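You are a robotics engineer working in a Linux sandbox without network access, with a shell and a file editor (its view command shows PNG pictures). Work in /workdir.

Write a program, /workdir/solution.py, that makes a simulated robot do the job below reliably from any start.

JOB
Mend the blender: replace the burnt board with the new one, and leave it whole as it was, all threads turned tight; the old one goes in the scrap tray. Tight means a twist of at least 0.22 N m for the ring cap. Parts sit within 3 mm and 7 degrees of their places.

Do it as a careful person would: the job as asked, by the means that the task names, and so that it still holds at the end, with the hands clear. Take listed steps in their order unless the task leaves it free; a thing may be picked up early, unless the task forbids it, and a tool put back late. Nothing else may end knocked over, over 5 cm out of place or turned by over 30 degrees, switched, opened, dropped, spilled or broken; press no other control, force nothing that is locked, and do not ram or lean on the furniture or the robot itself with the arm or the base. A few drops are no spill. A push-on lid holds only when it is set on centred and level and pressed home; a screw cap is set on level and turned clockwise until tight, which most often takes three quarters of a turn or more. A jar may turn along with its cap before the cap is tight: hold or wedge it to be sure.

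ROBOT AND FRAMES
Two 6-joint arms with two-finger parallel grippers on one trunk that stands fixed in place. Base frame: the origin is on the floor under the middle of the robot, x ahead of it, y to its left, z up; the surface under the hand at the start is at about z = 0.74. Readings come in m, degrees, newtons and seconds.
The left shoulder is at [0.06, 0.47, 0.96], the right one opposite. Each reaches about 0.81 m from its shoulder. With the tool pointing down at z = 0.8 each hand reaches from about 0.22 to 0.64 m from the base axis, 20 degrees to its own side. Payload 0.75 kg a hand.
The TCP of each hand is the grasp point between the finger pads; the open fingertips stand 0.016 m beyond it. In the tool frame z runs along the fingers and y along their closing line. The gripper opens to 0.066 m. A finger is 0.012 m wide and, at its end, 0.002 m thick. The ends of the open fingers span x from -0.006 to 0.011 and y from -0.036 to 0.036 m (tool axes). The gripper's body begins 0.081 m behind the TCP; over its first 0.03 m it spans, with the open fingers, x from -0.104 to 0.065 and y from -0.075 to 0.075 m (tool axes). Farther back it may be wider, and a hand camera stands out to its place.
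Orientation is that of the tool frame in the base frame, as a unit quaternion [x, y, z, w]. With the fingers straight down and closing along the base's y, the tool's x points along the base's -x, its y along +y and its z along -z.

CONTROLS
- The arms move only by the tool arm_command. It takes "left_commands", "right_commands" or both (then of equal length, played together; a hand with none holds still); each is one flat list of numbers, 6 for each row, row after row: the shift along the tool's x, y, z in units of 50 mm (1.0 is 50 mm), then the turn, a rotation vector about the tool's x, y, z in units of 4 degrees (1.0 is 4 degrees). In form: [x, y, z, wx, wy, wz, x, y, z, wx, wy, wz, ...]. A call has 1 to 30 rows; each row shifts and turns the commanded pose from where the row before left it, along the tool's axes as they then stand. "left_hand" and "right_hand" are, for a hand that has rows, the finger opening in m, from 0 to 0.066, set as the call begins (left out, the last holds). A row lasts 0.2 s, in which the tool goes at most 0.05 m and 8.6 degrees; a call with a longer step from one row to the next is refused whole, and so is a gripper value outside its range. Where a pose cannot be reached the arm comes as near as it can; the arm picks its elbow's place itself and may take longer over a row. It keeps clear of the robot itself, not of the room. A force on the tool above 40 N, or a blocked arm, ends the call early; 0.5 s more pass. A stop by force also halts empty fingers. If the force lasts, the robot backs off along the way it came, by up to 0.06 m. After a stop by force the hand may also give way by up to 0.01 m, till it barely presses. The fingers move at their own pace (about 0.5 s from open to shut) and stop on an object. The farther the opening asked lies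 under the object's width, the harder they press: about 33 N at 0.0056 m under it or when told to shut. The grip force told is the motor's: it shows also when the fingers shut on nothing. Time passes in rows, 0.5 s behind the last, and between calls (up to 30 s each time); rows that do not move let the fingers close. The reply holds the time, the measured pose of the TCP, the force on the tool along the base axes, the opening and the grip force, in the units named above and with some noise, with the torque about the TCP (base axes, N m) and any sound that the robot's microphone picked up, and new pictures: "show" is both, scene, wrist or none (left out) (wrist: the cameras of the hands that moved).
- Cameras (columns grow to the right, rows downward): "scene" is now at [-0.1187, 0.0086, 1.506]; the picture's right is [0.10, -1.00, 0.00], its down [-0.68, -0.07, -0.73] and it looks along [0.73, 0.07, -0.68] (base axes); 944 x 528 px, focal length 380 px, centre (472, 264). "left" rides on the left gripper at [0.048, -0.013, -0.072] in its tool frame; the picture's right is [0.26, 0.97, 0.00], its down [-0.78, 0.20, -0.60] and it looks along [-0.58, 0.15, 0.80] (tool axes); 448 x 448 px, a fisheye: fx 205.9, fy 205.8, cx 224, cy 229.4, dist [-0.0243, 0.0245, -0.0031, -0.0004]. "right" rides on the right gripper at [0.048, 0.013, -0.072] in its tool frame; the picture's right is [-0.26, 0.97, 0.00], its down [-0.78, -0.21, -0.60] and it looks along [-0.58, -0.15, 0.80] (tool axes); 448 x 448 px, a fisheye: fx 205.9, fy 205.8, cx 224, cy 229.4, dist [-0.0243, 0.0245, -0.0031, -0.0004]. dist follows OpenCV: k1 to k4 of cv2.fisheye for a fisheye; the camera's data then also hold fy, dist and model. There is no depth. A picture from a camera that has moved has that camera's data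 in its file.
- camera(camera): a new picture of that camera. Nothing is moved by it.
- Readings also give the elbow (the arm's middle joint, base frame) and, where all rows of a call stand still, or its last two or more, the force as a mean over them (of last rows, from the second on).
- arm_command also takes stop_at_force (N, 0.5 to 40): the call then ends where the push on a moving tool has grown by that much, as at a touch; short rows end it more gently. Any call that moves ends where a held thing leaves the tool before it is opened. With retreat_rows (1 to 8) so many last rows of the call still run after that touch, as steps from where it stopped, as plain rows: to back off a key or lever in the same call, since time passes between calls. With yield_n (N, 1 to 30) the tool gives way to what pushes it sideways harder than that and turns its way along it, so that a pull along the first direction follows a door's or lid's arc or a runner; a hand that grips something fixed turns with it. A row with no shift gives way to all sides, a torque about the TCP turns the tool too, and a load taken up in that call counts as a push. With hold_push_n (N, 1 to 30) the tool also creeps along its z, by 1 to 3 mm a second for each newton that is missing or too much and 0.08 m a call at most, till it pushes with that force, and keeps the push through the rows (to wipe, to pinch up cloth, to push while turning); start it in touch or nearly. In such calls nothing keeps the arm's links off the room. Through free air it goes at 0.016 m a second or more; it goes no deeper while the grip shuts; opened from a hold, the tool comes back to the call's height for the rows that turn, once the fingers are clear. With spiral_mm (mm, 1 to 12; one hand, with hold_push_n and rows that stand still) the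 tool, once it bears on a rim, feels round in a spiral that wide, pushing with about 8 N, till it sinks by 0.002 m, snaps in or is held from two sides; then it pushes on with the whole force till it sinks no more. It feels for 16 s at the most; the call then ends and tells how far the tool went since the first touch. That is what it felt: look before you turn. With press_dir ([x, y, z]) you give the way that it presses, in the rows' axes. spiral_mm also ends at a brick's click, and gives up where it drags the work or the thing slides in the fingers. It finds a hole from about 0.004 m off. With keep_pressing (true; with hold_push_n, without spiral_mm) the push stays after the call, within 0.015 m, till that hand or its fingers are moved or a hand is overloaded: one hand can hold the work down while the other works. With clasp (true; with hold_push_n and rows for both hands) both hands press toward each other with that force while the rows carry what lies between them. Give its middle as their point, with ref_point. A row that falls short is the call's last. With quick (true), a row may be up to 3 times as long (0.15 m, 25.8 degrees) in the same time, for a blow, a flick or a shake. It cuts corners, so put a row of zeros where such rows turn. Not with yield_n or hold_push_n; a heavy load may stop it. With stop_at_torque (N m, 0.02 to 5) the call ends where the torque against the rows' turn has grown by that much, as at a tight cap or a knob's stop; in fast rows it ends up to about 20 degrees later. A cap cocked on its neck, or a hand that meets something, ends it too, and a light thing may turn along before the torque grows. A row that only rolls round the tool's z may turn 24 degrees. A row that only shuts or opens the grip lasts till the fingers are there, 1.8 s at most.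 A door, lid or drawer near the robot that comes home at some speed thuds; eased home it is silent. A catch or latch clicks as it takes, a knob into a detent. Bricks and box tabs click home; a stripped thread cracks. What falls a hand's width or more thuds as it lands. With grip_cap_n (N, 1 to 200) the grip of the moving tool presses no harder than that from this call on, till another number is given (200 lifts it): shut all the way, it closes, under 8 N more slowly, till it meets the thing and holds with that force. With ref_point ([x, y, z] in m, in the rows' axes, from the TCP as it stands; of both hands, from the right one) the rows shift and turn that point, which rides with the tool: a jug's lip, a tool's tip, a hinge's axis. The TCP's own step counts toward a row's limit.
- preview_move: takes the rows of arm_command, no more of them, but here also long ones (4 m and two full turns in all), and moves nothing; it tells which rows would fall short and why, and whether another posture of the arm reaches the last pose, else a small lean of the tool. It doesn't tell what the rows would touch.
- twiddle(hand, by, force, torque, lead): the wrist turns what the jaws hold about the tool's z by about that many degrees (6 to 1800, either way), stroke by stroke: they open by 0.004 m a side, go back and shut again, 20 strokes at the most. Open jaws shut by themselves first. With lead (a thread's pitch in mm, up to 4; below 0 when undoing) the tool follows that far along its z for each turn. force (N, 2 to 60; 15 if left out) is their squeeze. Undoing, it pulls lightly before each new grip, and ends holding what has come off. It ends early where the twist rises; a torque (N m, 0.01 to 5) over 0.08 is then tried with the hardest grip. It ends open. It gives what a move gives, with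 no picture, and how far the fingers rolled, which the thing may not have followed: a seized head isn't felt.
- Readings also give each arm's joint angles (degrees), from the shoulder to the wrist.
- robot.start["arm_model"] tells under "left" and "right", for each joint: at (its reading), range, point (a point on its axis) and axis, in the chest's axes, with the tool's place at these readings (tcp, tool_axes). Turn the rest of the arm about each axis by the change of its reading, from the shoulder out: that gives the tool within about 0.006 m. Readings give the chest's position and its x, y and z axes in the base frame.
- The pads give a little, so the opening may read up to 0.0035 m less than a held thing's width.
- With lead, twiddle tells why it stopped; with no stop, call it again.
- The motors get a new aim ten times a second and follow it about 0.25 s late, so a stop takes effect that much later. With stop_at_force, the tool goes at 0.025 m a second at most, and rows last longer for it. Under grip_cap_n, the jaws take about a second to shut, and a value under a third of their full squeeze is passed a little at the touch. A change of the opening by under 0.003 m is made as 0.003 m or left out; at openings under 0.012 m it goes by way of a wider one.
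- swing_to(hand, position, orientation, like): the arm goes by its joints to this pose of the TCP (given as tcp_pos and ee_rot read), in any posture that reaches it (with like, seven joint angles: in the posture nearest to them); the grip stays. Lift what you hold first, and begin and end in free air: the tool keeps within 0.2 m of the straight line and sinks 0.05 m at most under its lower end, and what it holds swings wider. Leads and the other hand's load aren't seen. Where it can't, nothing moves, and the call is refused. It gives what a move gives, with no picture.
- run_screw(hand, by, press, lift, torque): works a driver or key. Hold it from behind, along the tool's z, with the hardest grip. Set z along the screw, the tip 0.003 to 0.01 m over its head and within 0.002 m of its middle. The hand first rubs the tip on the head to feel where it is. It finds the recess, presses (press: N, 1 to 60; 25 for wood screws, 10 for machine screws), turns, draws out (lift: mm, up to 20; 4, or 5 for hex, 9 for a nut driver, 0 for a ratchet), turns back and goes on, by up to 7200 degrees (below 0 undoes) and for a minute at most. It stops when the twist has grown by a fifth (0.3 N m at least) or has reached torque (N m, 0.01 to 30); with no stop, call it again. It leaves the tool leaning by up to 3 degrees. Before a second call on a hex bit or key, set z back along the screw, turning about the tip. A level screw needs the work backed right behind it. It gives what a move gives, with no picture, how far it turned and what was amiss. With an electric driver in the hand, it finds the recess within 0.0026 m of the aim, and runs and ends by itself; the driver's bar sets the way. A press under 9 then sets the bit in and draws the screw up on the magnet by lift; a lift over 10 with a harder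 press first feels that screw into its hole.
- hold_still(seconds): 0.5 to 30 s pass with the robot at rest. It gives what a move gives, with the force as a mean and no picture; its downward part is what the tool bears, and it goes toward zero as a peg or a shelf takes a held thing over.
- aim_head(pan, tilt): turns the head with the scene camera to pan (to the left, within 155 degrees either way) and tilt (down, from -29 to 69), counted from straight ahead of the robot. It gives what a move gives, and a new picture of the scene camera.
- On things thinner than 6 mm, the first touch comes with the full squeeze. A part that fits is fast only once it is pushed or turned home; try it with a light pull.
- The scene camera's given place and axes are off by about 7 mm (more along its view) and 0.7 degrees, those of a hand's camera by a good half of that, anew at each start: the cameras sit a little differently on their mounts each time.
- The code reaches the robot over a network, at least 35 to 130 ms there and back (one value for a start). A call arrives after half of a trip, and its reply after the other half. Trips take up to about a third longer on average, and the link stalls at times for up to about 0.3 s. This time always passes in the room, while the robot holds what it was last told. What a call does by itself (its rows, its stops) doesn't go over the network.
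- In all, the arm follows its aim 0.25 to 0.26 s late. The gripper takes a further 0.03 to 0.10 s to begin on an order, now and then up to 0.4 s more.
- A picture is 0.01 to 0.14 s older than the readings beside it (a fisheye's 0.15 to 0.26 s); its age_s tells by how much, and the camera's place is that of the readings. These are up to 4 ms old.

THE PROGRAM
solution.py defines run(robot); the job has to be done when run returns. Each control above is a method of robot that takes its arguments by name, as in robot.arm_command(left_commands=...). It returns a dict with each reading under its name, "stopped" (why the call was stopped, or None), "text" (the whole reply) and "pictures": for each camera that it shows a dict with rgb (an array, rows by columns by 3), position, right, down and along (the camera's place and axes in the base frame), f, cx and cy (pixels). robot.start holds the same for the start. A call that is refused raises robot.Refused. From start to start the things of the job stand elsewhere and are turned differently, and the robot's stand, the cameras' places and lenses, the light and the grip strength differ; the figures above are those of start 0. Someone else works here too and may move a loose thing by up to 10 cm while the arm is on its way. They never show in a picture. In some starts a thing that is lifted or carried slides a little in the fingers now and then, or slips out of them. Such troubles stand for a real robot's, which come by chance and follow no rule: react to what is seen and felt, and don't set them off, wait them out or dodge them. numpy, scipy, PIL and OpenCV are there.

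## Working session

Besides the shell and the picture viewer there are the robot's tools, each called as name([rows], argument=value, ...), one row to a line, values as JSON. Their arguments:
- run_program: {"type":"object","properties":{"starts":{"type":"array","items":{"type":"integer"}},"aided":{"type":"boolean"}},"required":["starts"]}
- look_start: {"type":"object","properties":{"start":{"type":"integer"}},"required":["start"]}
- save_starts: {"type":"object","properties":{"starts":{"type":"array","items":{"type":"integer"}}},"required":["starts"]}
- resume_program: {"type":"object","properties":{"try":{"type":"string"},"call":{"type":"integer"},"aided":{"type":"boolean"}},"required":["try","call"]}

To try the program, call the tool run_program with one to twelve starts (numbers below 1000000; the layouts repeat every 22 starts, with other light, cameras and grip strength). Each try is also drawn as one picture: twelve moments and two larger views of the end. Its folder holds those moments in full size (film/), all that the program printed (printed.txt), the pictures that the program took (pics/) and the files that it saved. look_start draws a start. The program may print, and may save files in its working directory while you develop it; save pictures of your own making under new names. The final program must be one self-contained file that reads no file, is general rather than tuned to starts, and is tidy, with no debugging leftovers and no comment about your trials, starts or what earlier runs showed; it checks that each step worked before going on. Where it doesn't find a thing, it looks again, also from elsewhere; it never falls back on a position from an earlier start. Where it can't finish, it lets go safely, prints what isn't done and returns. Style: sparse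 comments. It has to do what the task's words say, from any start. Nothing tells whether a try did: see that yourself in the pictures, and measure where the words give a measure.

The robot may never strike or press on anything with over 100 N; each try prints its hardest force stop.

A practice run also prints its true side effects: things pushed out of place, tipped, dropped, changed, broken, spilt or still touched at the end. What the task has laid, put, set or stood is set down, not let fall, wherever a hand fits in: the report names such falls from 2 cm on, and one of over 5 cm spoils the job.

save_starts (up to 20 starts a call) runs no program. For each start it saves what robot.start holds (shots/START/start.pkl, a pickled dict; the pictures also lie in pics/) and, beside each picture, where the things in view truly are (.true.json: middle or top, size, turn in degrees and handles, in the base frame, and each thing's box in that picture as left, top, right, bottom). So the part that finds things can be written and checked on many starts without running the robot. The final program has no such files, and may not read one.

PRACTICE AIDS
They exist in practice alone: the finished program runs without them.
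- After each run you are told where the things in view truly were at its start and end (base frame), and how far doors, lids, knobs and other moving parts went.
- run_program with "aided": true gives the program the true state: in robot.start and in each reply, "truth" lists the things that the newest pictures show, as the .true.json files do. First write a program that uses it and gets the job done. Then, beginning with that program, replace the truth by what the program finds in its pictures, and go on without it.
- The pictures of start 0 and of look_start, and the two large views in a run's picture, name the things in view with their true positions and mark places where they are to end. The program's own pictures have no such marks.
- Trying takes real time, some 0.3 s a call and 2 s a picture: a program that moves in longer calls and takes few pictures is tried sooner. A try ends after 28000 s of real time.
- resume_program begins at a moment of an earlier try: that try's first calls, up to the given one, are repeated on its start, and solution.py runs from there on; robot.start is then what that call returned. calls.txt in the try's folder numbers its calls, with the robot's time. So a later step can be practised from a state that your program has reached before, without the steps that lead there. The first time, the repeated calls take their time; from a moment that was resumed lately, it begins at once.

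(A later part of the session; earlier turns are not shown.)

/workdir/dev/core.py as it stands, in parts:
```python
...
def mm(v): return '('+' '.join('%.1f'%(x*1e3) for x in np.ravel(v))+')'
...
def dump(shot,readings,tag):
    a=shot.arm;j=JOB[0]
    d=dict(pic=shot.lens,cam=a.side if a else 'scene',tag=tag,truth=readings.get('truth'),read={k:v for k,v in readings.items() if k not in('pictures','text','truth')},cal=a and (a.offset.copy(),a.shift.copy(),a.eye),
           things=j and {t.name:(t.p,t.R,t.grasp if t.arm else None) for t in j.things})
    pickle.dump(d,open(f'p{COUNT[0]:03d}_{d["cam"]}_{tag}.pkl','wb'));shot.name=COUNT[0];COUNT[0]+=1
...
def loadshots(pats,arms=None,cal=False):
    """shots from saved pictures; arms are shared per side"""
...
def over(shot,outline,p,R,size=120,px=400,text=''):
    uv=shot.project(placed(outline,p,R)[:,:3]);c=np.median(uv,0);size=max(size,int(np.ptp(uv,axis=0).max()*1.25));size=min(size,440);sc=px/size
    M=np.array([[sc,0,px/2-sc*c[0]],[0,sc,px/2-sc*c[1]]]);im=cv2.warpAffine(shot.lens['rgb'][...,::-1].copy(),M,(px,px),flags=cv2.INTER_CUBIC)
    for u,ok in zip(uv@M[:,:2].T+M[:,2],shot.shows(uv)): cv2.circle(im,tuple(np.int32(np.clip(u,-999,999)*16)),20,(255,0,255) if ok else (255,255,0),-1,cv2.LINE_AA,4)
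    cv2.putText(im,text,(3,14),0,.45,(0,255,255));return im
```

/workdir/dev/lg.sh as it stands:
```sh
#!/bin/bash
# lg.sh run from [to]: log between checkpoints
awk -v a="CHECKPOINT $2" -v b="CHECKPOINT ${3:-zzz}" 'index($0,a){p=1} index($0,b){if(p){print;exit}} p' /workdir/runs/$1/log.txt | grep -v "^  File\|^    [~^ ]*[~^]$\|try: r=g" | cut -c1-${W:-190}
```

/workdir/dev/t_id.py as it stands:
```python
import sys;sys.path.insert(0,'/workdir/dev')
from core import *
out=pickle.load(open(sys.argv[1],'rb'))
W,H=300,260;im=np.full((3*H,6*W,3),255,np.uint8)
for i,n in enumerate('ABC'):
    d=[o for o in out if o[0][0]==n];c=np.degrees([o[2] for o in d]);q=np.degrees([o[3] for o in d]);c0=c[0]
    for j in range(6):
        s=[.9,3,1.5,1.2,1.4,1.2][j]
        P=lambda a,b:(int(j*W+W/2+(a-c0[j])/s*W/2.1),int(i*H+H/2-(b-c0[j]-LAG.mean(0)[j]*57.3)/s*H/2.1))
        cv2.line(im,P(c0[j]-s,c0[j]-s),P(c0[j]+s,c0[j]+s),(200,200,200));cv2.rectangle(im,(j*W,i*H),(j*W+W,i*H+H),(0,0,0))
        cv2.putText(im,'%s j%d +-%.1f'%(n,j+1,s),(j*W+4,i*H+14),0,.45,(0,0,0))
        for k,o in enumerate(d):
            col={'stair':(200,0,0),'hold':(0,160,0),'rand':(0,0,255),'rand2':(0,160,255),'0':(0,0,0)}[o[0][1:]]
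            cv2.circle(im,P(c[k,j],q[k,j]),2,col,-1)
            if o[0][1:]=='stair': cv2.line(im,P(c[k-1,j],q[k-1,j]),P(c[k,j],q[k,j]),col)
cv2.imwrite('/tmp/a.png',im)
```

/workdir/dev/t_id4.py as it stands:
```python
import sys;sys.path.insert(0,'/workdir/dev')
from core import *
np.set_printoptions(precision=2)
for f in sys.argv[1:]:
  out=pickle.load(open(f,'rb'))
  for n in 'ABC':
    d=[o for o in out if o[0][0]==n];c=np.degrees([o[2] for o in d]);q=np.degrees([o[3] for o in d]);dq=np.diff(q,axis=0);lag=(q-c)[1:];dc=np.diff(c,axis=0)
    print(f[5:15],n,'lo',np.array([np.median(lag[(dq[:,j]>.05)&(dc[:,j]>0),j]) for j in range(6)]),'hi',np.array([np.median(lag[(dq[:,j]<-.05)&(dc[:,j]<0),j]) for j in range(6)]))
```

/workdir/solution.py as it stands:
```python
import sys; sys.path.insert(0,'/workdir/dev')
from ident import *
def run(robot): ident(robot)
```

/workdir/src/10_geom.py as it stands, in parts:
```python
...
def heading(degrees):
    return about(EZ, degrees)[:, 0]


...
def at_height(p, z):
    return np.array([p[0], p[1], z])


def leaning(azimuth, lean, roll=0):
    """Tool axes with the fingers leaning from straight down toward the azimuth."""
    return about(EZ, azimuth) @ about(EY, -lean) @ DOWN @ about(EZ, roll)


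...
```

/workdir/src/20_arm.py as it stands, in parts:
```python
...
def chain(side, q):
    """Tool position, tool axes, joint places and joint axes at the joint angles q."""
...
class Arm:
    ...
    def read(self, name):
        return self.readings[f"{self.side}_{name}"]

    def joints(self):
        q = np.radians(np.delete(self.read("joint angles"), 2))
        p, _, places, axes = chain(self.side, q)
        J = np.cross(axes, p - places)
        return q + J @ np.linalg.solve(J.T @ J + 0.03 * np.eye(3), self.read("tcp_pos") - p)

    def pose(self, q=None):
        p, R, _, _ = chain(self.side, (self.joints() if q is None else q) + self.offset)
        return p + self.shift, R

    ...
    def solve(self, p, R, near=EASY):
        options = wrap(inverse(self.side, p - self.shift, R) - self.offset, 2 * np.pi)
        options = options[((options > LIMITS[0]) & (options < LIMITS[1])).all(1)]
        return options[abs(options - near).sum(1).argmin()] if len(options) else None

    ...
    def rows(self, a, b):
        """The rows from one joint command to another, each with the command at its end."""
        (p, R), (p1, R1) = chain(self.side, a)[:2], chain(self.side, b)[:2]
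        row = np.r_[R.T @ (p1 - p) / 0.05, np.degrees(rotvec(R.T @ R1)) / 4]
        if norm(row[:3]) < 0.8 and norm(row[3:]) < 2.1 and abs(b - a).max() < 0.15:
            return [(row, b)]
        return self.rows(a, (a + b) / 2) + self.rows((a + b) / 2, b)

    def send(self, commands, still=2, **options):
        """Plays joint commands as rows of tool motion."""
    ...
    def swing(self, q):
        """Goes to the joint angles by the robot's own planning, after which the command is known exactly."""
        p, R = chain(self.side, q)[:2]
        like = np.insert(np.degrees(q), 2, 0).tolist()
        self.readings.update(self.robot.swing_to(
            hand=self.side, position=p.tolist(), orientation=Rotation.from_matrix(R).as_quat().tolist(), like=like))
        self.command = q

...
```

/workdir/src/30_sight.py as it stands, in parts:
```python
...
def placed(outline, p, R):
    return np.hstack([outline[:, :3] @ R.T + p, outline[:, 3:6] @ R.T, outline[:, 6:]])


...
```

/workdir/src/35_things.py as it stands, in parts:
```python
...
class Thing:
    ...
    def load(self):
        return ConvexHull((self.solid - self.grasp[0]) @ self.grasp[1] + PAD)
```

```bash
cd /workdir; cat runs/036_start4/log.txt
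```

```text
A line (-0.7 0.2 2.9) |(1.2 0.4 2.4)(1.1 0.4 1.8)(-0.1 0.2 -0.1)(-0.2 0.2 -0.4)(-0.2 0.3 -0.5)
   down (-1.0 0.4 -0.4)(-0.8 0.3 -1.5)(-0.9 -0.5 -2.3)(-0.8 -0.5 1.7)(1.3 -0.5 2.6) rot [-0.68 -0.93  0.22]
A line (0.2 1.1 6.3) |(0.7 1.1 2.7)(-0.0 0.7 -1.2)(-0.3 0.7 -1.9)(0.2 -0.7 -1.4)(0.5 -0.4 1.7)
   down (1.7 -0.3 5.3)(-0.9 -0.4 -2.2)(-0.2 -0.3 -1.1)(-0.8 -0.2 -0.5)(-0.3 -0.1 -0.3) rot [-0.86 -0.35  0.34]
A line (1.7 0.5 5.3) |(0.4 0.3 3.2)(-0.3 0.1 -0.3)(-0.4 0.1 -0.5)(-0.2 0.2 -0.7)(-0.1 0.2 -0.8)
   down (0.3 0.4 -0.5)(-0.3 0.5 -0.1)(-1.0 0.3 -2.0)(-0.5 0.4 1.8)(0.4 0.4 2.2) rot [-0.62 -0.53 -0.03]
B line (0.5 -3.0 3.7) |(0.7 0.4 0.3)(0.9 0.9 0.4)(1.4 1.5 0.9)(1.1 0.3 0.5)(0.5 0.0 0.1)
   down (-0.3 -1.9 1.6)(-1.8 -1.5 -2.4)(-0.4 -1.0 -0.3)(0.1 0.3 -0.9)(0.7 0.9 1.7) rot [-0.86 -0.88  0.16]
B line (0.2 0.0 -1.7) |(0.2 0.4 0.3)(0.2 0.4 0.2)(0.0 1.1 0.2)(0.1 -0.4 -0.2)(-0.3 -1.0 -0.9)
   down (-0.7 -0.8 1.9)(0.5 -0.4 -1.9)(1.8 1.0 3.1)(0.8 1.6 0.5)(-0.2 0.7 -0.9) rot [-0.03  0.34  0.18]
B line (-1.6 1.3 -2.8) |(-0.2 0.4 -0.8)(-0.4 0.3 -0.8)(0.7 -0.9 0.5)(0.6 -1.5 0.3)(0.6 -1.2 0.4)
   down (1.9 1.6 3.6)(-0.6 1.6 -0.4)(-1.6 0.3 -0.5)(-0.8 -0.0 -1.8)(-0.4 -0.1 0.1) rot [0.01 0.81 0.26]
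C line (-1.5 1.5 1.2) |(0.1 2.0 -0.5)(2.1 0.3 0.6)(1.2 0.2 0.5)(0.6 -0.1 0.3)(0.3 -0.2 0.3)
   down (-1.9 -0.6 0.0)(-2.0 -0.6 -0.9)(1.0 -0.1 -0.6)(3.1 0.1 2.4)(-0.9 -0.2 -0.4) rot [-0.03 -0.67 -0.23]
C line (0.6 1.0 0.5) |(0.3 0.2 1.2)(1.4 -0.4 0.3)(1.2 -0.5 0.1)(-1.0 -0.5 -0.9)(-1.9 -0.5 -0.7)
   down (-0.6 -0.3 1.6)(2.1 0.2 1.6)(0.4 0.0 0.2)(-0.0 0.1 -0.1)(-0.4 0.0 -0.5) rot [ 0.06 -0.45  0.08]
C line (-0.1 1.7 1.7) |(0.9 -0.4 1.9)(0.1 -0.4 -0.4)(-0.1 -0.5 -0.7)(-0.6 -0.7 -0.9)(-1.1 -0.8 -0.7)
   down (-1.0 0.3 -1.0)(1.9 0.5 1.1)(2.0 0.6 1.1)(-0.3 0.2 -0.2)(-1.5 -0.4 -0.3) rot [-0.07  0.06  0.09]
D line (0.1 -0.0 -0.8) |(0.1 0.0 0.8)(0.2 0.0 0.7)(0.2 0.1 0.5)(0.1 0.1 0.3)(-0.7 0.8 -2.2)
   down (-0.1 -0.2 -0.2)(0.1 -0.2 -0.2)(-1.0 -0.3 -1.4)(0.4 -0.0 2.6)(0.4 -0.1 1.6) rot [-0.03  0.08  0.03]
D line (0.1 1.3 -2.5) |(0.0 -0.3 0.8)(0.1 -0.4 0.8)(0.1 -0.4 0.8)(0.1 -0.4 0.6)(-0.3 -0.2 -2.3)
   down (0.0 -0.1 1.6)(0.6 -0.1 0.0)(-0.5 -0.1 0.5)(0.0 -0.0 -0.1)(0.2 0.3 0.1) rot [0.08 0.34 0.1 ]
D line (-1.4 1.6 -1.7) |(0.7 -0.4 1.0)(0.7 -0.4 0.9)(0.5 -0.5 0.6)(-0.1 -0.4 -0.8)(-0.2 -0.0 -1.0)
   down (-0.0 0.1 0.8)(-0.0 0.2 -0.4)(-0.3 0.1 -0.5)(0.5 0.1 0.9)(-1.3 -0.4 -1.2) rot [-0.15  0.79 -0.07]
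E line (-0.2 0.7 0.6) |(-0.1 0.3 -0.6)(0.4 0.1 -0.2)(0.8 -0.3 0.3)(0.8 -0.3 0.3)(0.7 -0.7 0.1)
   down (-0.1 0.6 0.7)(-0.5 1.1 0.1)(-0.9 0.8 -0.5)(-1.3 -0.2 -0.8)(-0.2 -0.0 -1.3) rot [-0.08  0.26  0.31]
E line (1.5 -0.0 2.1) |(1.0 -0.0 0.1)(1.3 0.1 -0.2)(0.9 0.4 -0.9)(0.2 0.1 -1.4)(-3.8 -0.7 -4.9)
   down (0.3 -0.3 3.4)(0.8 -0.4 1.9)(0.1 0.4 -0.4)(-0.0 0.7 -0.4)(0.5 0.6 0.7) rot [-0.21  0.63  0.27]
E line (1.4 -1.8 0.1) |(0.3 -0.4 0.5)(0.1 0.9 0.7)(-0.4 1.4 -0.3)(0.1 0.2 -0.1)(1.3 0.3 1.3)
   down (1.7 0.1 2.4)(0.3 -0.0 0.9)(-1.5 -0.6 -1.7)(-0.1 -0.7 -0.1)(0.2 -0.5 1.1) rot [ 0.09 -0.36 -0.  ]
F line (-0.9 1.7 -3.3) |(-0.3 1.0 -0.4)(0.6 -1.8 1.0)(0.5 -1.7 0.8)(0.2 0.1 1.0)(0.1 0.2 0.8)
   down (-0.2 0.2 0.4)(0.3 0.5 1.5)(0.0 0.5 0.9)(0.7 0.3 2.2)(-0.4 -0.0 -0.9) rot [0.07 0.21 0.1 ]
F line (1.8 0.7 -0.4) |(0.1 0.4 -0.5)(0.0 0.3 -0.6)(-0.0 0.3 -0.6)(-0.2 0.1 -0.7)(-0.2 0.3 -1.0)
   down (-0.8 -1.3 -0.4)(-1.0 -1.2 -1.8)(-0.6 -1.3 -1.8)(0.6 -1.0 2.1)(0.9 0.7 2.4) rot [-0.13  0.16  0.09]
F line (0.7 -1.5 -2.9) |(1.0 -0.0 1.1)(0.3 1.0 0.7)(0.1 1.1 0.6)(-1.8 0.8 -2.3)(-1.3 -0.7 -2.4)
   down (-0.6 -0.5 2.6)(2.3 -0.1 2.0)(0.2 -0.3 2.0)(-0.2 0.0 0.2)(0.2 0.8 0.9) rot [-0.05  0.46  0.13]
```

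```bash
cd /workdir; cp dev/ident.py dev/ident_nudge.py; cat > dev/ident.py <<'EOF'
from core import *
def ident(robot):
    np.set_printoptions(precision=2)
    rd=dict(robot.start);a=Arm(robot,rd,'left');f=open('log.txt','w');Z=np.zeros(6);E=np.eye(6)
    q=np.radians([-10,62,24,0,9,0]);p,R=chain('left',q)[:2];print(p,file=f)
    def series(tag,rows,n=10,**k):
        a.swing(q);Q=[];t=rd['t']
        for i in range(n):
            r=robot.arm_command(left_commands=np.ravel(rows(i)).tolist(),**k);rd.update(r);Q.append(np.degrees(a.joints()))
            if r['stopped']: print(r['stopped'],file=f)
        Q=np.array(Q);print('%-18s'%tag,'dt %.1f'%((rd['t']-t)/n),'j3',(Q[:,2]-24).round(1),'j4',Q[:,3].round(1),file=f,flush=True)
    for s in (.1,.25,.5,1,3): series('y %g'%s,lambda i:[E[1]*s/50,Z])
    for s in (.3,.6,1.2,5): series('y alt %g'%s,lambda i:[E[1]*s/50*(-1)**i,Z])
    series('y 10x.1 alt',lambda i:[E[1]*.1/50*(-1)**i]*10)
    series('y 10x.3 alt',lambda i:[E[1]*.3/50*(-1)**i]*10)
    series('roll 2',lambda i:[E[5]*.5*(-1)**i,Z])
    for name,k in dict(stopf=dict(stop_at_force=35),stopt=dict(stop_at_torque=4),yld=dict(yield_n=30),quick=dict(quick=True),ref=dict(ref_point=[0,0,.01])).items():
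        series(name,lambda i:[(E[1]*.06+E[5]*.5)*(-1)**i,Z],**k)
    Q=[]
    for i in range(10): a.swing(q+np.radians([1,0,0,0,0,5])*(i%2));Q.append(np.degrees(a.joints()))
    Q=np.array(Q);print('swing j3',(Q[:,2]-24).round(1),'j4',Q[:,3].round(1),file=f,flush=True)
EOF
python -c "
import solution
from core import *
print(chain('left',np.radians([-10,62,24,0,9,0]))[:2])"
```

```text
(array([0.8391, 0.6074, 1.0517]), array([[-0.0858, -0.1736,  0.9811],
       [-0.0151,  0.9848,  0.173 ],
       [-0.9962,  0.    , -0.0872]]))
```

```bash
cd /workdir; sed -i 's/\[-10,62,24,0,9,0\]/[-10,45,24,0,9,0]/' dev/ident.py; python -c "import solution"
```

```text
(no output)
```

run_program(starts=[6], aided=true)

```text
start 6: the program crashed; ended at 0 s after 1 calls; force stops 0; side effects: none; picture: runs/037_start6/film.png
truly, at the start (base frame, m): new board middle [0.481, 0.225, 0.744], turned 4.0 degrees; handle shell middle [0.42, 0.12, 0.903], turned -90.0 degrees; ring cap middle [0.42, 0.12, 0.947], turned -90.0 degrees; top knob middle [0.42, 0.12, 0.96], turned -90.0 degrees; scrap tray top [0.46, -0.18, 0.744], turned -90.0 degrees; blender body middle [0.42, 0.12, 0.854], turned -90.0 degrees; scrap tray middle [0.46, -0.18, 0.757], turned -90.0 degrees; board block middle [0.48, 0.32, 0.748], turned -90.0 degrees
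truly, at the end (base frame, m): new board middle [0.481, 0.225, 0.744], turned 4.0 degrees; handle shell middle [0.42, 0.12, 0.903], turned -90.0 degrees; ring cap middle [0.42, 0.12, 0.947], turned -90.0 degrees; top knob middle [0.42, 0.12, 0.96], turned -90.0 degrees; scrap tray top [0.46, -0.18, 0.744], turned -90.0 degrees; blender body middle [0.42, 0.12, 0.854], turned -90.0 degrees; scrap tray middle [0.46, -0.18, 0.757], turned -90.0 degrees; board block middle [0.48, 0.32, 0.748], turned -90.0 degrees
Traceback (most recent call last):
  File "solution.py", line 3, in run
    def run(robot): ident(robot)
                    ~~~~~^^^^^^^
  File "/workdir/dev/ident.py", line 12, in ident
    for s in (.1,.25,.5,1,3): series('y %g'%s,lambda i:[E[1]*s/50,Z])
                              ~~~~~~^^^^^^^^^^^^^^^^^^^^^^^^^^^^^^^^^
  File "/workdir/dev/ident.py", line 7, in series
    a.swing(q);Q=[];t=rd['t']
    ~~~~~~~^^^
  File "/workdir/src/20_arm.py", line 209, in swing
    self.readings.update(self.robot.swing_to(
                         ~~~~~~~~~~~~~~~~~~~^
Refused: it found no way there; nothing moved
```

```bash
cd /workdir; cat runs/037_start6/log.txt
```

```text
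[0.78 0.6  1.28]
```

```bash
cd /workdir; python - <<'EOF'
s=open('dev/ident.py').read()
s=s.replace("    def series(","    a.send([np.radians([-10,10,70,0,60,0]),q])\n    def series(").replace("a.swing(q);Q=[];t","a.swing(q);Q=[];t").replace("r=robot.arm_command(left_commands=np.ravel(rows(i)).tolist(),**k);rd.update(r);","r=robot.arm_command(left_commands=np.ravel(rows(i)).tolist(),**k);rd.update(r);")
open('dev/ident.py','w').write(s)
EOF
python -c "import solution"
```

```text
(no output)
```

run_program(starts=[6], aided=true)

```text
start 6: the program ran to its end; ended at 231 s after 198 calls; force stops 0; side effects: none; picture: runs/038_start6/film.png
truly, at the start (base frame, m): new board middle [0.481, 0.225, 0.744], turned 4.0 degrees; handle shell middle [0.42, 0.12, 0.903], turned -90.0 degrees; ring cap middle [0.42, 0.12, 0.947], turned -90.0 degrees; top knob middle [0.42, 0.12, 0.96], turned -90.0 degrees; scrap tray top [0.46, -0.18, 0.744], turned -90.0 degrees; blender body middle [0.42, 0.12, 0.854], turned -90.0 degrees; scrap tray middle [0.46, -0.18, 0.757], turned -90.0 degrees; board block middle [0.48, 0.32, 0.748], turned -90.0 degrees
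truly, at the end (base frame, m): new board middle [0.481, 0.225, 0.744], turned 4.0 degrees; handle shell middle [0.42, 0.12, 0.903], turned -90.0 degrees; ring cap middle [0.42, 0.12, 0.947], turned -90.0 degrees; top knob middle [0.42, 0.12, 0.96], turned -90.0 degrees; scrap tray top [0.46, -0.18, 0.744], turned -90.0 degrees; blender body middle [0.42, 0.12, 0.854], turned -90.0 degrees; scrap tray middle [0.46, -0.18, 0.757], turned -90.0 degrees
```

```bash
cd /workdir; cat runs/038_start6/log.txt
```

```text
[0.78 0.6  1.28]
y 0.1              dt 1.0 j3 [0.4 0.4 0.7 1.  1.  1.  1.  0.9 0.9 0.9] j4 [-0.2 -0.4 -0.4 -0.4 -0.4 -0.4 -0.4 -0.1 -0.1 -0.1]
y 0.25             dt 1.0 j3 [ 0.9  0.8 -0.6 -0.6 -0.6 -0.6 -0.6  0.1  0.7  1. ] j4 [-0.6 -0.6 -0.  -0.  -0.  -0.  -0.  -0.   0.3  0.4]
y 0.5              dt 1.0 j3 [ 0.9 -0.  -0.   0.5  0.6  0.6  0.6  0.6  0.6  0.5] j4 [-0.7 -0.  -0.   0.5  0.9  1.   1.1  1.1  2.   2. ]
y 1                dt 1.0 j3 [ 0.3  0.4  0.6  0.6  0.6  0.6  0.6  0.7  0.6 -0.8] j4 [0.1 0.3 0.7 1.2 2.2 2.9 3.9 4.8 5.  5.6]
y 3                dt 1.0 j3 [ 0.8  0.8  1.2  0.9  1.   0.7  0.1 -1.1 -1.  -1. ] j4 [ 1.4  3.6  5.8  7.3  9.7 10.9 12.7 13.5 15.5 17.4]
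y alt 0.3          dt 1.0 j3 [0.4 1.2 1.1 1.  1.  0.9 0.9 0.9 0.8 0.8] j4 [-0.3 -0.9 -0.8 -0.8 -0.8 -0.8 -0.8 -0.8 -0.8 -0.8]
y alt 0.6          dt 1.0 j3 [0.8 0.8 0.8 0.9 0.9 0.9 0.9 0.9 0.9 0.9] j4 [-0.8 -1.  -0.6 -0.6 -0.6 -0.6 -0.6 -0.6 -0.6 -0.6]
y alt 1.2          dt 1.0 j3 [ 0.4 -0.1  0.7  0.6  0.6  0.5  0.5  0.6  0.6  0.6] j4 [ 0.  -0.5  0.1 -0.5  0.1 -0.5  0.1 -0.5  0.1 -0.5]
y alt 5            dt 1.0 j3 [0.6 1.5 0.7 0.8 0.7 0.1 0.7 1.5 1.4 1.4] j4 [ 2.6 -0.3  2.8  0.   3.  -0.2  2.7 -0.7  2.2 -0.3]
y 10x.1 alt        dt 2.6 j3 [ 1.8  0.5  0.4  0.3  0.3  0.7 -0.  -0.1 -0.1  1.1] j4 [ 0.1 -0.8 -0.8 -0.8  0.2 -0.8  0.1 -0.3 -0.3 -0.4]
y 10x.3 alt        dt 2.6 j3 [0.1 1.  0.3 1.5 0.3 0.7 0.2 0.7 0.7 1.7] j4 [ 0.8 -0.6  1.5 -0.2  1.4 -0.5  1.2 -0.   0.9 -0.1]
roll 2             dt 1.0 j3 [1.5 0.3 0.2 0.9 0.9 0.1 0.4 1.  1.1 1.1] j4 [ 1.4 -1.5  0.4  1.8  0.3  1.2  0.5  0.9  0.8 -2. ]
stopf              dt 1.0 j3 [ 0.1 -0.2  0.7  0.8 -0.2  0.3  1.   1.   1.4  0.8] j4 [ 1.4 -1.6  2.  -1.4  2.4 -1.6  2.1 -1.3  3.3 -0.3]
stopt              dt 1.0 j3 [-0.4 -0.5 -0.4  0.5  0.6  0.6  1.   1.   0.7  0.7] j4 [ 2.9 -0.2  2.7 -0.9  2.9 -0.4  0.8  0.1  2.9 -0.6]
yld                dt 1.0 j3 [-0.3  0.6  0.3  0.8  0.9  0.7  0.5  0.5  0.5  0.4] j4 [ 3.1 -0.7  3.  -0.4  3.2 -0.6  3.1 -0.5  3.  -0.5]
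quick              dt 1.0 j3 [ 0.3  0.3 -0.2  0.3  0.8  0.9  1.   1.1  1.2  1. ] j4 [ 2.9 -0.5  2.9 -1.2  1.   0.1  1.2 -0.   1.   0.8]
ref                dt 1.0 j3 [ 0.1  0.  -0.8 -0.9 -1.6 -1.5 -0.9 -1.  -0.6 -0.1] j4 [ 0.2  0.4  1.9 -1.1  2.2 -1.5  2.9 -1.   2.7 -0.7]
swing j3 [-0.1  0.5  0.6  0.5  0.4  0.2  0.7  0.   0.4  0.6] j4 [-0.7 -0.5  1.2  1.2 -0.4  0.4  1.4  0.5 -0.3  0. ]
```

```bash
cd /workdir; cat > dev/ident.py <<'EOF'
from core import *
def ident(robot):
    rd=dict(robot.start);a=Arm(robot,rd,'left');out=[]
    def rec(tag): out.append((tag,rd['t'],a.command.copy(),a.joints(),np.r_[a.read('wrist_force'),a.read('wrist_torque')],np.array(a.read('joint angles')),np.array(a.read('tcp_pos'))))
    S=SHOULDER['left']
    for name,(r,z,lean) in dict(A=(.5,1.02,0),B=(.62,.83,45),C=(.33,.82,0)).items():
        q=a.solve(at_height(S+heading(8)*r,1.05),leaning(8,lean+10*(name=='B')));a.swing(q-LAG.mean(0))
        q=a.solve(at_height(S+heading(8)*r,z),leaning(8,lean));a.swing(q-LAG.mean(0));rec(name+'0')
        c=a.command.copy();amp=np.radians([.6,1.8,.9,.8,.9,.8])
        for s in np.r_[np.arange(1,11),np.arange(9,-11,-1),np.arange(-9,11)]/10:
            a.send([c+amp*s],still=1,yield_n=30);rec(name+'stair')
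        for k in range(4):
            rd.update(robot.hold_still(seconds=1+2*k));rec(name+'hold')
        rng=np.random.default_rng(1)
        for k in range(24):
            a.send([c+amp*1.3*rng.uniform(-1,1,6)],still=1,yield_n=30);rec(name+'rand')
            a.send([],still=2);rec(name+'rand2')
    pickle.dump(out,open('ident.pkl','wb'))
EOF
python -c "import solution"
```

```text
(no output)
```

run_program(starts=[4], aided=true)

```text
start 4: the program ran to its end; ended at 356 s after 312 calls; force stops 0; side effects: none; picture: runs/039_start4/film.png
truly, at the start (base frame, m): new board middle [0.637, 0.351, 0.75], turned -114.0 degrees; handle shell middle [0.52, 0.17, 0.903], turned -90.0 degrees; ring cap middle [0.52, 0.17, 0.947], turned -90.0 degrees; top knob middle [0.52, 0.17, 0.96], turned -90.0 degrees; scrap tray top [0.56, -0.13, 0.744], turned -90.0 degrees; blender body middle [0.52, 0.17, 0.854], turned -90.0 degrees
truly, at the end (base frame, m): new board middle [0.637, 0.351, 0.75], turned -114.0 degrees; handle shell middle [0.52, 0.17, 0.903], turned -90.0 degrees; ring cap middle [0.52, 0.17, 0.947], turned -90.0 degrees; top knob middle [0.52, 0.17, 0.96], turned -90.0 degrees; scrap tray top [0.56, -0.13, 0.744], turned -90.0 degrees; board block middle [0.681, 0.345, 0.748], turned -103.0 degrees; blender body middle [0.52, 0.17, 0.854], turned -90.0 degrees
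```

```bash
cd /workdir; python dev/t_id.py runs/039_start4/ident.pkl; python dev/t_id4.py runs/039_start4/ident.pkl
```

```text
039_start4 A lo [-0.15  0.27  0.14 -0.11 -0.02 -0.3 ] hi [0.2  2.63 0.33 0.05 0.19 0.2 ]
039_start4 B lo [-0.11  0.25  0.19  0.12  0.05  0.92] hi [ 0.15  2.84  0.56 -0.41  0.4  -0.98]
039_start4 C lo [-0.11  0.16  0.   -0.06 -0.1  -0.14] hi [ 0.1   2.03  0.43 -0.    0.22 -0.08]
```

View /tmp/a.png

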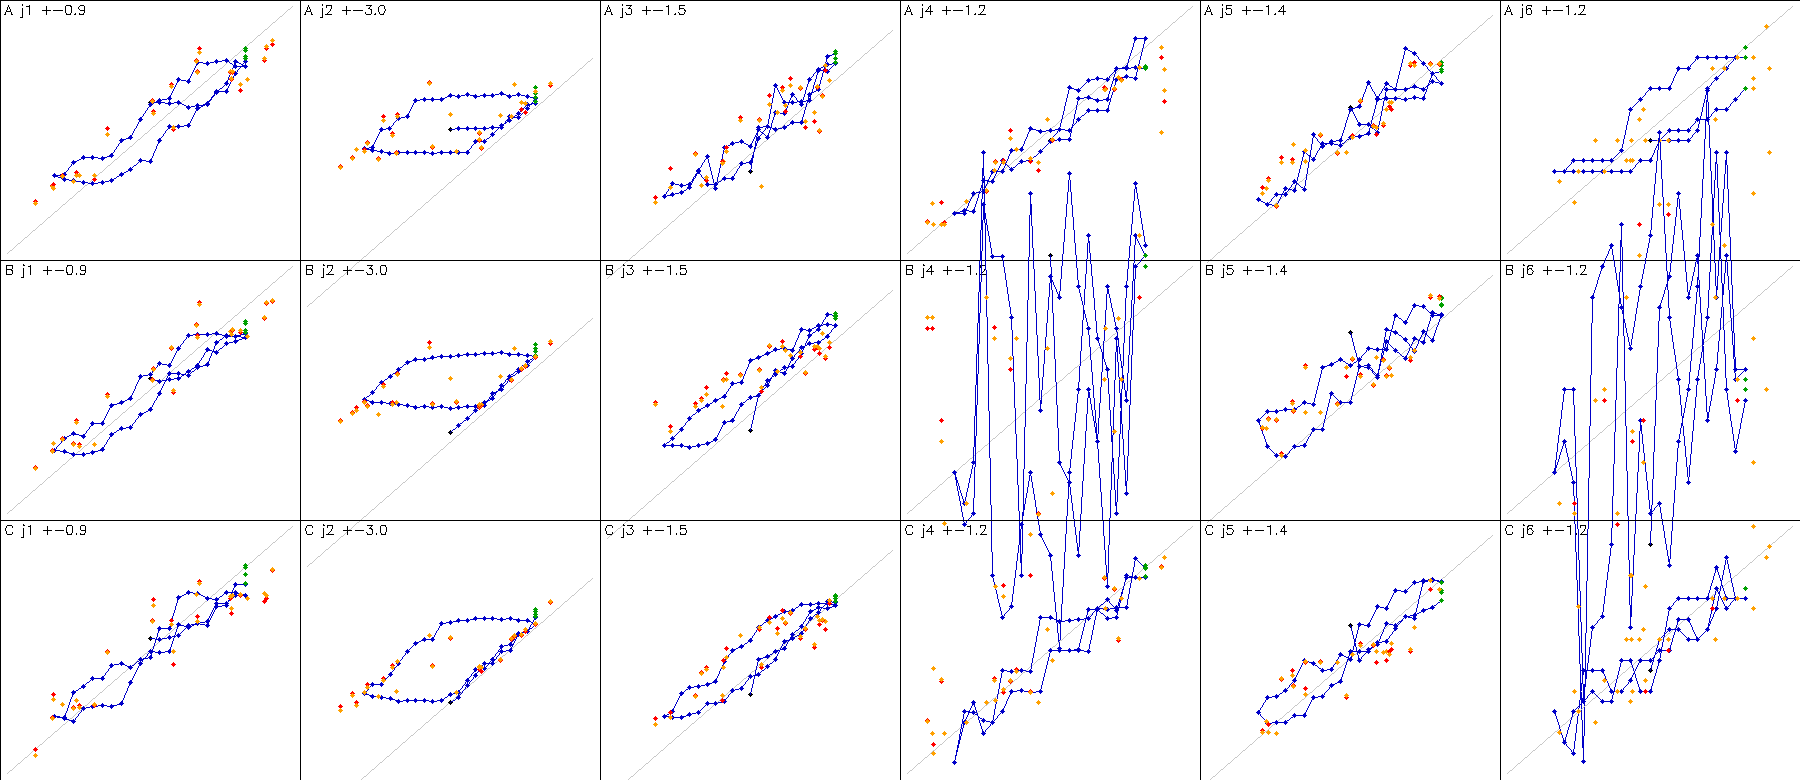

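```bash
cd /workdir; cat > dev/t_id5.py <<'EOF'
import sys;sys.path.insert(0,'/workdir/dev')
from core import *
np.set_printoptions(precision=2)
out=pickle.load(open('runs/036_start4/ident.pkl','rb'))
for t,n,q,c,q2,c2 in out[int(sys.argv[1]):int(sys.argv[2])]:
    k=[0,1,2,4];d=lambda x:' '.join('%5.2f'%v for v in np.degrees(x)[k])
    print('%5.1f %2d'%(t,n),'dc',d(c2-c),'| dq',d(q2-q),'| lag',d(q2-c2),'| dp',mm(chain('left',c2)[0]-chain('left',c)[0]))
EOF
python dev/t_id5.py 0 24; echo; python dev/t_id5.py 72 96
```

```text
  4.4  2 dc -55.67 18.22 -2.25 -18.12 | dq -55.99 17.44 -1.47 -18.18 | lag -0.32 -0.77  0.78 -0.06 | dp (228.9 317.5 -117.6)
  6.2  4 dc -1.46 10.21 -11.54  2.31 | dq -1.40 10.58 -11.25  1.85 | lag -0.26 -0.39  1.07 -0.52 | dp (38.6 17.7 -24.8)
  7.2  1 dc  0.02  0.05  1.20 -1.25 | dq -0.01  0.18  0.16 -0.63 | lag -0.29 -0.26  0.03  0.10 | dp (0.4 -0.1 -6.7)
  8.1  1 dc  0.03 -0.36  0.47 -0.11 | dq -0.00  0.01  0.12 -0.09 | lag -0.33  0.11 -0.33  0.12 | dp (-1.4 -0.5 0.7)
  9.1  1 dc  0.02 -0.33  0.34 -0.01 | dq  0.00 -0.01  0.37 -0.02 | lag -0.35  0.44 -0.29  0.10 | dp (-1.3 -0.4 1.1)
 10.2  1 dc  0.03  0.24 -0.36  0.12 | dq -0.00  0.02  0.02  0.01 | lag -0.38  0.22  0.09 -0.01 | dp (1.0 -0.1 -0.2)
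 11.2  1 dc  0.03 -0.10 -0.08  0.18 | dq -0.01  0.03 -0.03  0.02 | lag -0.41  0.34  0.14 -0.17 | dp (-0.4 -0.3 1.3)
 12.2  1 dc  0.03 -0.07  1.03 -0.96 | dq -0.02 -0.05  0.83 -0.60 | lag -0.46  0.36 -0.06  0.19 | dp (-0.1 -0.3 -4.8)
 13.2  1 dc  0.06  0.24  0.69 -0.93 | dq  0.01  0.03  0.93 -0.99 | lag -0.52  0.15  0.19  0.12 | dp (1.1 -0.4 -5.7)
 14.2  1 dc  0.05  0.19  0.48 -0.68 | dq  0.09  0.00  0.91 -0.89 | lag -0.47 -0.04  0.61 -0.09 | dp (0.8 -0.3 -4.2)
 15.2  1 dc -0.19  0.55 -0.57  0.02 | dq  0.00  0.00 -0.01 -0.01 | lag -0.28 -0.59  1.18 -0.12 | dp (2.0 1.9 -1.8)
 16.1  1 dc -0.04 -0.08  1.43 -1.35 | dq  0.02 -0.01  0.61 -1.19 | lag -0.22 -0.52  0.36  0.04 | dp (-0.6 0.3 -6.8)
 17.7  2 dc  0.62 -14.90 14.77 -0.84 | dq  0.26 -12.61 14.08 -0.42 | lag -0.58  1.78 -0.33  0.46 | dp (-61.3 -13.8 44.7)
 19.7  5 dc -1.18 16.22 -20.88  5.64 | dq -0.97 14.52 -20.90  5.79 | lag -0.37  0.08 -0.35  0.61 | dp (65.8 19.4 -24.3)
 20.7  1 dc  0.09 -0.23  1.58 -1.35 | dq -0.01 -0.03  1.11 -1.17 | lag -0.48  0.28 -0.82  0.79 | dp (-0.6 -0.9 -6.2)
 21.7  1 dc  0.11 -0.25  0.51 -0.26 | dq  0.03  0.01  0.72 -0.49 | lag -0.56  0.54 -0.61  0.56 | dp (-0.8 -1.1 -0.5)
 22.7  1 dc  0.08  0.06 -0.58  0.52 | dq -0.00 -0.00  0.14 -0.06 | lag -0.65  0.48  0.10 -0.01 | dp (0.3 -0.7 2.5)
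 23.6  1 dc  0.08  0.39 -0.71  0.32 | dq  0.17 -0.01 -0.09  0.02 | lag -0.56  0.08  0.73 -0.32 | dp (1.6 -0.5 0.3)
 24.6  1 dc -0.22 -0.02 -0.27  0.29 | dq -0.02  0.05 -0.67  0.55 | lag -0.36  0.16  0.33 -0.06 | dp (-0.4 1.9 1.6)
 25.6  1 dc -0.06 -0.24  1.43 -1.20 | dq  0.01  0.02  0.04 -0.36 | lag -0.30  0.41 -1.06  0.77 | dp (-0.9 0.4 -5.4)
 26.6  1 dc -0.07 -0.51  1.77 -1.26 | dq -0.05 -0.10  2.36 -1.65 | lag -0.28  0.83 -0.48  0.39 | dp (-2.1 0.3 -4.8)
 27.6  1 dc -0.03  0.25  0.33 -0.58 | dq  0.00  0.06  0.47 -0.66 | lag -0.24  0.64 -0.35  0.31 | dp (0.9 0.4 -3.9)
 28.6  1 dc -0.03  0.08  0.54 -0.62 | dq -0.02 -0.04  0.71 -0.57 | lag -0.23  0.52 -0.18  0.35 | dp (0.2 0.3 -3.5)
 29.5  1 dc -0.01  0.24  0.66 -0.90 | dq -0.00 -0.01  0.75 -0.95 | lag -0.23  0.27 -0.09  0.30 | dp (0.8 0.2 -5.6)

 91.6  2 dc  4.72 -31.11 32.81 42.34 | dq  4.10 -29.30 32.51 41.08 | lag -0.61  2.06  0.33 -0.61 | dp (-266.1 -65.9 35.1)
 93.2  3 dc -4.95  5.29 -2.40 -2.31 | dq -4.59  3.18 -2.01 -1.20 | lag -0.25 -0.05  0.73  0.50 | dp (10.1 31.9 -23.3)
 94.2  1 dc  0.27  0.62 -0.17 -0.44 | dq -0.05  0.75 -0.26 -0.49 | lag -0.57  0.08  0.65  0.45 | dp (1.5 -1.5 -3.2)
 95.2  1 dc  0.30 -0.50 -0.12  0.62 | dq  0.31  0.02 -0.34  0.20 | lag -0.56  0.61  0.43  0.03 | dp (0.2 -1.9 3.6)
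 96.2  1 dc -0.07 -0.74  0.52  0.22 | dq  0.01  0.01  0.01  0.20 | lag -0.48  1.36 -0.08  0.01 | dp (-2.7 0.1 2.7)
 97.1  1 dc -0.05 -0.07  0.16 -0.10 | dq  0.02 -0.02  0.09  0.00 | lag -0.40  1.41 -0.15  0.11 | dp (-0.7 0.2 -0.2)
 98.2  1 dc -0.02 -0.08  0.08  0.00 | dq  0.01 -0.04  0.05  0.01 | lag -0.37  1.45 -0.18  0.12 | dp (-0.4 0.1 0.2)
 99.2  1 dc -0.03  1.19  1.12 -2.31 | dq  0.01 -0.02  1.23 -1.84 | lag -0.34  0.23 -0.08  0.60 | dp (-3.0 -0.2 -11.5)
100.1  1 dc -0.04  1.09 -0.84 -0.25 | dq  0.00  0.90 -0.19 -0.29 | lag -0.29  0.04  0.57  0.55 | dp (4.1 0.8 -3.7)
101.1  1 dc -0.05  0.72 -0.39 -0.33 | dq -0.01  0.96 -0.63 -0.30 | lag -0.25  0.28  0.33  0.59 | dp (2.0 0.6 -3.1)
102.1  1 dc -0.03  0.18  0.98 -1.16 | dq  0.02  0.06  0.17 -0.97 | lag -0.20  0.16 -0.47  0.77 | dp (-3.6 -0.3 -4.6)
103.1  1 dc -0.05  0.52  0.88 -1.40 | dq -0.04  0.48  1.10 -1.59 | lag -0.19  0.12 -0.25  0.58 | dp (-3.2 -0.1 -6.2)
104.7  2 dc -5.90 -10.34  4.19  5.58 | dq -5.73 -8.01  4.06  4.68 | lag -0.02  2.45 -0.38 -0.32 | dp (-30.3 30.3 46.3)
106.6  5 dc  5.38  9.22 -8.80  0.55 | dq  5.16  6.94 -7.86  0.61 | lag -0.24  0.16  0.56 -0.26 | dp (45.1 -25.0 -22.8)
107.6  1 dc  0.13  0.39  0.00 -0.39 | dq  0.11  0.21 -0.01 -0.01 | lag -0.26 -0.02  0.55  0.12 | dp (0.5 -0.8 -2.5)
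108.6  1 dc  0.02 -0.10  0.67 -0.58 | dq  0.12  0.14 -0.01 -0.39 | lag -0.16  0.22 -0.13  0.31 | dp (-2.5 -0.5 -1.9)
109.6  1 dc -0.24 -0.55  0.11  0.44 | dq  0.01  0.01  0.03  0.01 | lag  0.09  0.78 -0.21 -0.11 | dp (-1.1 1.4 3.1)
110.5  1 dc -0.10 -0.25  0.05  0.20 | dq -0.04  0.02  0.25  0.06 | lag  0.15  1.04 -0.01 -0.25 | dp (-0.5 0.6 1.4)
111.5  1 dc -0.05  0.38 -0.60  0.22 | dq -0.03 -0.05  0.03  0.23 | lag  0.17  0.61  0.62 -0.23 | dp (2.5 0.7 -0.2)
112.5  1 dc -0.03  1.05 -0.25 -0.80 | dq  0.01  0.41 -0.23 -0.22 | lag  0.21 -0.03  0.64  0.34 | dp (1.9 0.5 -5.8)
113.5  1 dc -0.04  0.68  0.67 -1.35 | dq -0.02  0.62 -0.01 -1.21 | lag  0.23 -0.09 -0.04  0.49 | dp (-2.0 -0.0 -6.9)
114.5  1 dc -0.02  0.49  0.66 -1.14 | dq -0.02  0.50  0.61 -1.19 | lag  0.23 -0.08 -0.08  0.44 | dp (-2.1 -0.2 -5.5)
115.5  1 dc  0.04  0.70 -0.45 -0.26 | dq -0.02  0.67 -0.02 -0.40 | lag  0.18 -0.11  0.35  0.29 | dp (2.2 0.1 -2.9)
116.4  1 dc  0.10  0.39  0.74 -1.13 | dq  0.00  0.45  0.45 -1.19 | lag  0.08 -0.04  0.06  0.23 | dp (-2.5 -1.0 -5.1)
```

```bash
cd /workdir; dev/lg.sh 032_start4 survey | grep -v "line ->\|travel ->\|grip ->" | sed -n 1,200p | grep -v "^pic" | head -75
```

```text
== CHECKPOINT survey call 0 t 0.0 real 0 cpu 0
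swing -> left
swing -> right
calibrate [ 0.   0.1  0.3 -0.6 -1.6  1. ] (0.0 0.0 -0.3) (49.7 -13.2 -78.6) 396
search [('0.26', '(524.0 174.0 765.5)', -6)]
refine 0.53 moved (0.6 -1.6 -3.4) [0.  0.3 6.2]
calibrate [ 0.   0.   0.3  2.6 -1.8  1.3] (0.0 0.0 -0.8) (53.0 11.7 -66.7) 244
search [('0.24', '(514.0 172.0 765.5)', 6)]
refine 0.52 moved (1.4 6.0 -4.2) [ 0.1  0.1 -5.1]
search [('0.80', '(686.0 348.0 757.0)', -18)]
search [('0.50', '(568.0 -128.0 775.0)', 6)]
== CHECKPOINT stand_board call 85 t 217.8 real 81 cpu 9
find board block
  inspect board block (686.0 348.0 757.0)[yaw -18.0 z [ 0.  0. 90.]] 
    pic 24
    pic 25
    search [('0.70', '(685.0 347.0 757.0)', -12)]
    refine 0.96 moved (-0.3 0.3 -0.3) [-0.  -0.1 -1.1]
  inspect -> True board block (684.7 347.3 756.7)[yaw -13.1 z [ 0.1 -0.  89.8]] TRUE [0.681, 0.345, 0.748] yaw -103.0 tilt 0 z [0.74, 0.757]
find -> None board block (684.7 347.3 756.7)[yaw -13.1 z [ 0.1 -0.  89.8]] TRUE [0.681, 0.345, 0.748] yaw -103.0 tilt 0 z [0.74, 0.757]
find new board
  search [('0.46', '(646.0 354.0 748.0)', -24), ('0.18', '(686.0 342.0 748.0)', 168), ('0.18', '(500.0 242.0 748.0)', -84)]
  search [('0.18', '(524.0 -408.0 748.0)', -96), ('0.18', '(640.0 368.0 748.0)', -12), ('0.18', '(430.0 -412.0 748.0)', -84)]
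  inspect new board (646.0 354.0 748.0)[yaw -24.0 z [ 0.  0. 90.]] TRUE [0.637, 0.351, 0.75] yaw -114.0 tilt 101 z [0.74, 0.76]
    pic 26
    pic 27
    search [('0.47', '(641.0 352.0 748.0)', -24)]
    refine 0.67 moved (-0.5 0.5 2.3) [-6.2  0.  -3.9]
  inspect -> True new board (640.5 352.5 750.3)[yaw -27.9 z [ 0.2 -6.2 83.8]] TRUE [0.637, 0.351, 0.75] yaw -114.0 tilt 101 z [0.74, 0.76]
find -> None new board (640.5 352.5 750.3)[yaw -27.9 z [ 0.2 -6.2 83.8]] TRUE [0.637, 0.351, 0.75] yaw -114.0 tilt 101 z [0.74, 0.76]
take new board (640.5 352.5 750.3)[yaw -27.9 z [ 0.2 -6.2 83.8]] TRUE [0.637, 0.351, 0.75] yaw -114.0 tilt 101 z [0.74, 0.76]
  pic 28
  glance new board (640.5 352.5 750.3)[yaw -27.9 z [ 0.2 -6.2 83.8]] TRUE [0.637, 0.351, 0.75] yaw -114.0 tilt 101 z [0.74, 0.76]
    refine 0.75 moved (0.3 0.1 0.6) [-0.  -0.1  1.2]
  glance -> None new board (640.9 352.6 750.9)[yaw -26.7 z [ 0.2 -6.2 83.8]] TRUE [0.637, 0.351, 0.75] yaw -114.0 tilt 101 z [0.74, 0.76]
  close_on new board (640.9 352.6 750.9)[yaw -26.7 z [ 0.2 -6.2 83.8]] TRUE [0.637, 0.351, 0.75] yaw -114.0 tilt 101 z [0.74, 0.76]
  close_on -> None new board (640.9 352.6 750.9)[yaw -26.7 z [ 0.2 -6.2 83.8]] TRUE [0.637, 0.353, 0.75] yaw -113.0 tilt 101 z [0.74, 0.76]
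take -> None new board (640.9 352.6 750.9)[yaw -26.7 z [ 0.2 -6.2 83.8]] TRUE [0.637, 0.353, 0.75] yaw -113.0 tilt 101 z [0.74, 0.76]
check_hold new board grasp (-10.0 1.1 1.6)
  refine 0.88 moved (-1.2 -1.2 0.8) [ 0.1  5.1 -0.3]
check_hold -> None new board (681.5 345.7 811.6)[yaw 166.7 z [-84.7   0.5   5.3]] TRUE [0.68, 0.343, 0.812] yaw 70.0 tilt 11 z [0.785, 0.839] grasp (-9.3 -0.3 0.6)
glance board block (684.7 347.3 756.7)[yaw -13.1 z [ 0.1 -0.  89.8]] TRUE [0.681, 0.345, 0.748] yaw -103.0 tilt 0 z [0.74, 0.757]
  refine 1.00 moved (-0.6 -0.1 0.3) [ 0.   0.1 -0. ]
glance -> None board block (684.1 347.2 757.0)[yaw -13.1 z [ 0.1 -0.  89.9]] TRUE [0.681, 0.345, 0.748] yaw -103.0 tilt 0 z [0.74, 0.757]
check_hold new board grasp (-9.3 -0.3 0.6)
  refine 0.93 moved (-0.4 -0.0 0.5) [ 0.1  2.7 -0.1]
check_hold -> None new board (682.4 348.6 791.7)[yaw 167.4 z [-87.3   0.1   2.7]] TRUE [0.682, 0.345, 0.792] yaw 70.0 tilt 6 z [0.765, 0.819] grasp (-8.8 -0.4 0.2)
glance board block (684.1 347.2 757.0)[yaw -13.1 z [ 0.1 -0.  89.9]] TRUE [0.681, 0.345, 0.748] yaw -103.0 tilt 0 z [0.74, 0.757]
  refine 0.91 moved (0.2 0.1 0.2) [-0. -0.  0.]
glance -> None board block (684.3 347.3 757.2)[yaw -13.1 z [ 0.1 -0.1 89.9]] TRUE [0.681, 0.345, 0.748] yaw -103.0 tilt 0 z [0.74, 0.757]
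seat new board grasp (-8.8 -0.4 0.2)
  check_hold new board grasp (-8.8 -0.4 0.2)
    pic 31
    refine 0.98 moved (0.1 0.2 0.3) [0.1 1.9 0. ]
  check_hold -> None new board (681.3 345.9 785.0)[yaw 166.1 z [-87.9  -0.2   2.1]] TRUE [0.681, 0.342, 0.785] yaw 69.0 tilt 4 z [0.758, 0.811] grasp (-8.5 -0.2 0.2)
  check_hold new board grasp (-8.5 -0.2 0.2)
    pic 32
    refine 0.98 moved (0.1 0.0 0.0) [0.1 0.6 0. ]
  check_hold -> None new board (681.5 347.6 790.2)[yaw 166.8 z [-89.9  -0.1  -0. ]] TRUE [0.681, 0.344, 0.79] yaw 70.0 tilt 1 z [0.764, 0.816] grasp (-8.5 -0.1 0.3)
  check_hold new board grasp (-8.5 -0.1 0.3)
    pic 33
    refine 0.98 moved (0.0 0.0 0.0) [0.1 0.6 0.1]
  check_hold -> None new board (687.7 345.8 789.8)[yaw 167.1 z [-89.8  -0.2   0. ]] TRUE [0.687, 0.342, 0.79] yaw 70.0 tilt 1 z [0.764, 0.816] grasp (-8.4 -0.1 0.3)
  check_hold new board grasp (-8.4 -0.1 0.3)
    pic 34
    refine 0.98 moved (-0.2 0.2 0.1) [0.  2.4 0.1]
  check_hold -> None new board (683.1 346.5 787.5)[yaw 167.2 z [-87.7   0.2   2.3]] TRUE [0.683, 0.343, 0.787] yaw 71.0 tilt 4 z [0.761, 0.814] grasp (-8.3 0.1 0.0)
  check_hold new board grasp (-8.3 0.1 0.0)
    pic 35
    refine 0.97 moved (-0.2 -0.0 0.0) [0.1 0.9 0.1]
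  check_hold -> None new board (684.6 347.4 790.9)[yaw 166.6 z [-89.5   0.2   0.4]] TRUE [0.684, 0.344, 0.791] yaw 71.0 tilt 1 z [0.765, 0.817] grasp (-8.3 0.0 -0.2)
  check_hold new board grasp (-8.3 0.0 -0.2)
    pic 36
    refine 0.97 moved (0.1 -0.0 -0.0) [0.1 0.4 0.1]
  check_hold -> None new board (680.4 347.5 790.9)[yaw 166.6 z [-89.6  -0.2   0.4]] TRUE [0.68, 0.344, 0.791] yaw 71.0 tilt 0 z [0.765, 0.817] grasp (-8.3 0.0 -0.0)
```

```bash
cd /workdir; cat > dev/ov2.py <<'EOF'
import sys;sys.path.insert(0,'/workdir/dev')
from core import *
# ov2.py run  n:thing[+thing] ...
O={'new':('new board',BOARD),'block':('board block',BLOCK),'knob':('knob',KNOB),'ring':('ring cap',RING),'shell':('shell',SHELL),'body':('body',SPIGOT),'burnt':('burnt board',BURNT),'tray':('scrap tray',TRAY),'nest':('blender',WHOLE)}
ims=[];px=int(os.environ.get('PX',450))
for a in sys.argv[2:]:
    n,ts=a.split(':');s=loadshots('/workdir/runs/%s/p%03d_*.pkl'%(sys.argv[1],int(n)),cal=True)[0]
    if ts=='': ims.append(cv2.resize(s.lens['rgb'][...,::-1],(px,px),interpolation=cv2.INTER_CUBIC));continue
    out=[]
    for t in ts.split('+'):
        name,ol=O[t];p,R,g=s.things[name]
        if g is not None:
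            tp,tR=s.arm.pose(s.q);R=tR@g[1].T;p=tp+tR@PAD-R@g[0]
        out.append(placed(ol,p,R))
    ims.append(over(s,np.vstack(out),np.zeros(3),np.eye(3),px=px,text=a))
c=int(os.environ.get('C',4))
while len(ims)%c and len(ims)>c: ims.append(ims[0]*0)
cv2.imwrite('/tmp/a.png',np.vstack([np.hstack(ims[i:i+c]) for i in range(0,len(ims),c)]))
EOF
PX=600 C=3 python dev/ov2.py 032_start4 28:new+block 30:new+block 33:new+block 31:new+block 37:new+block 33:
```

```text
(no output)
```

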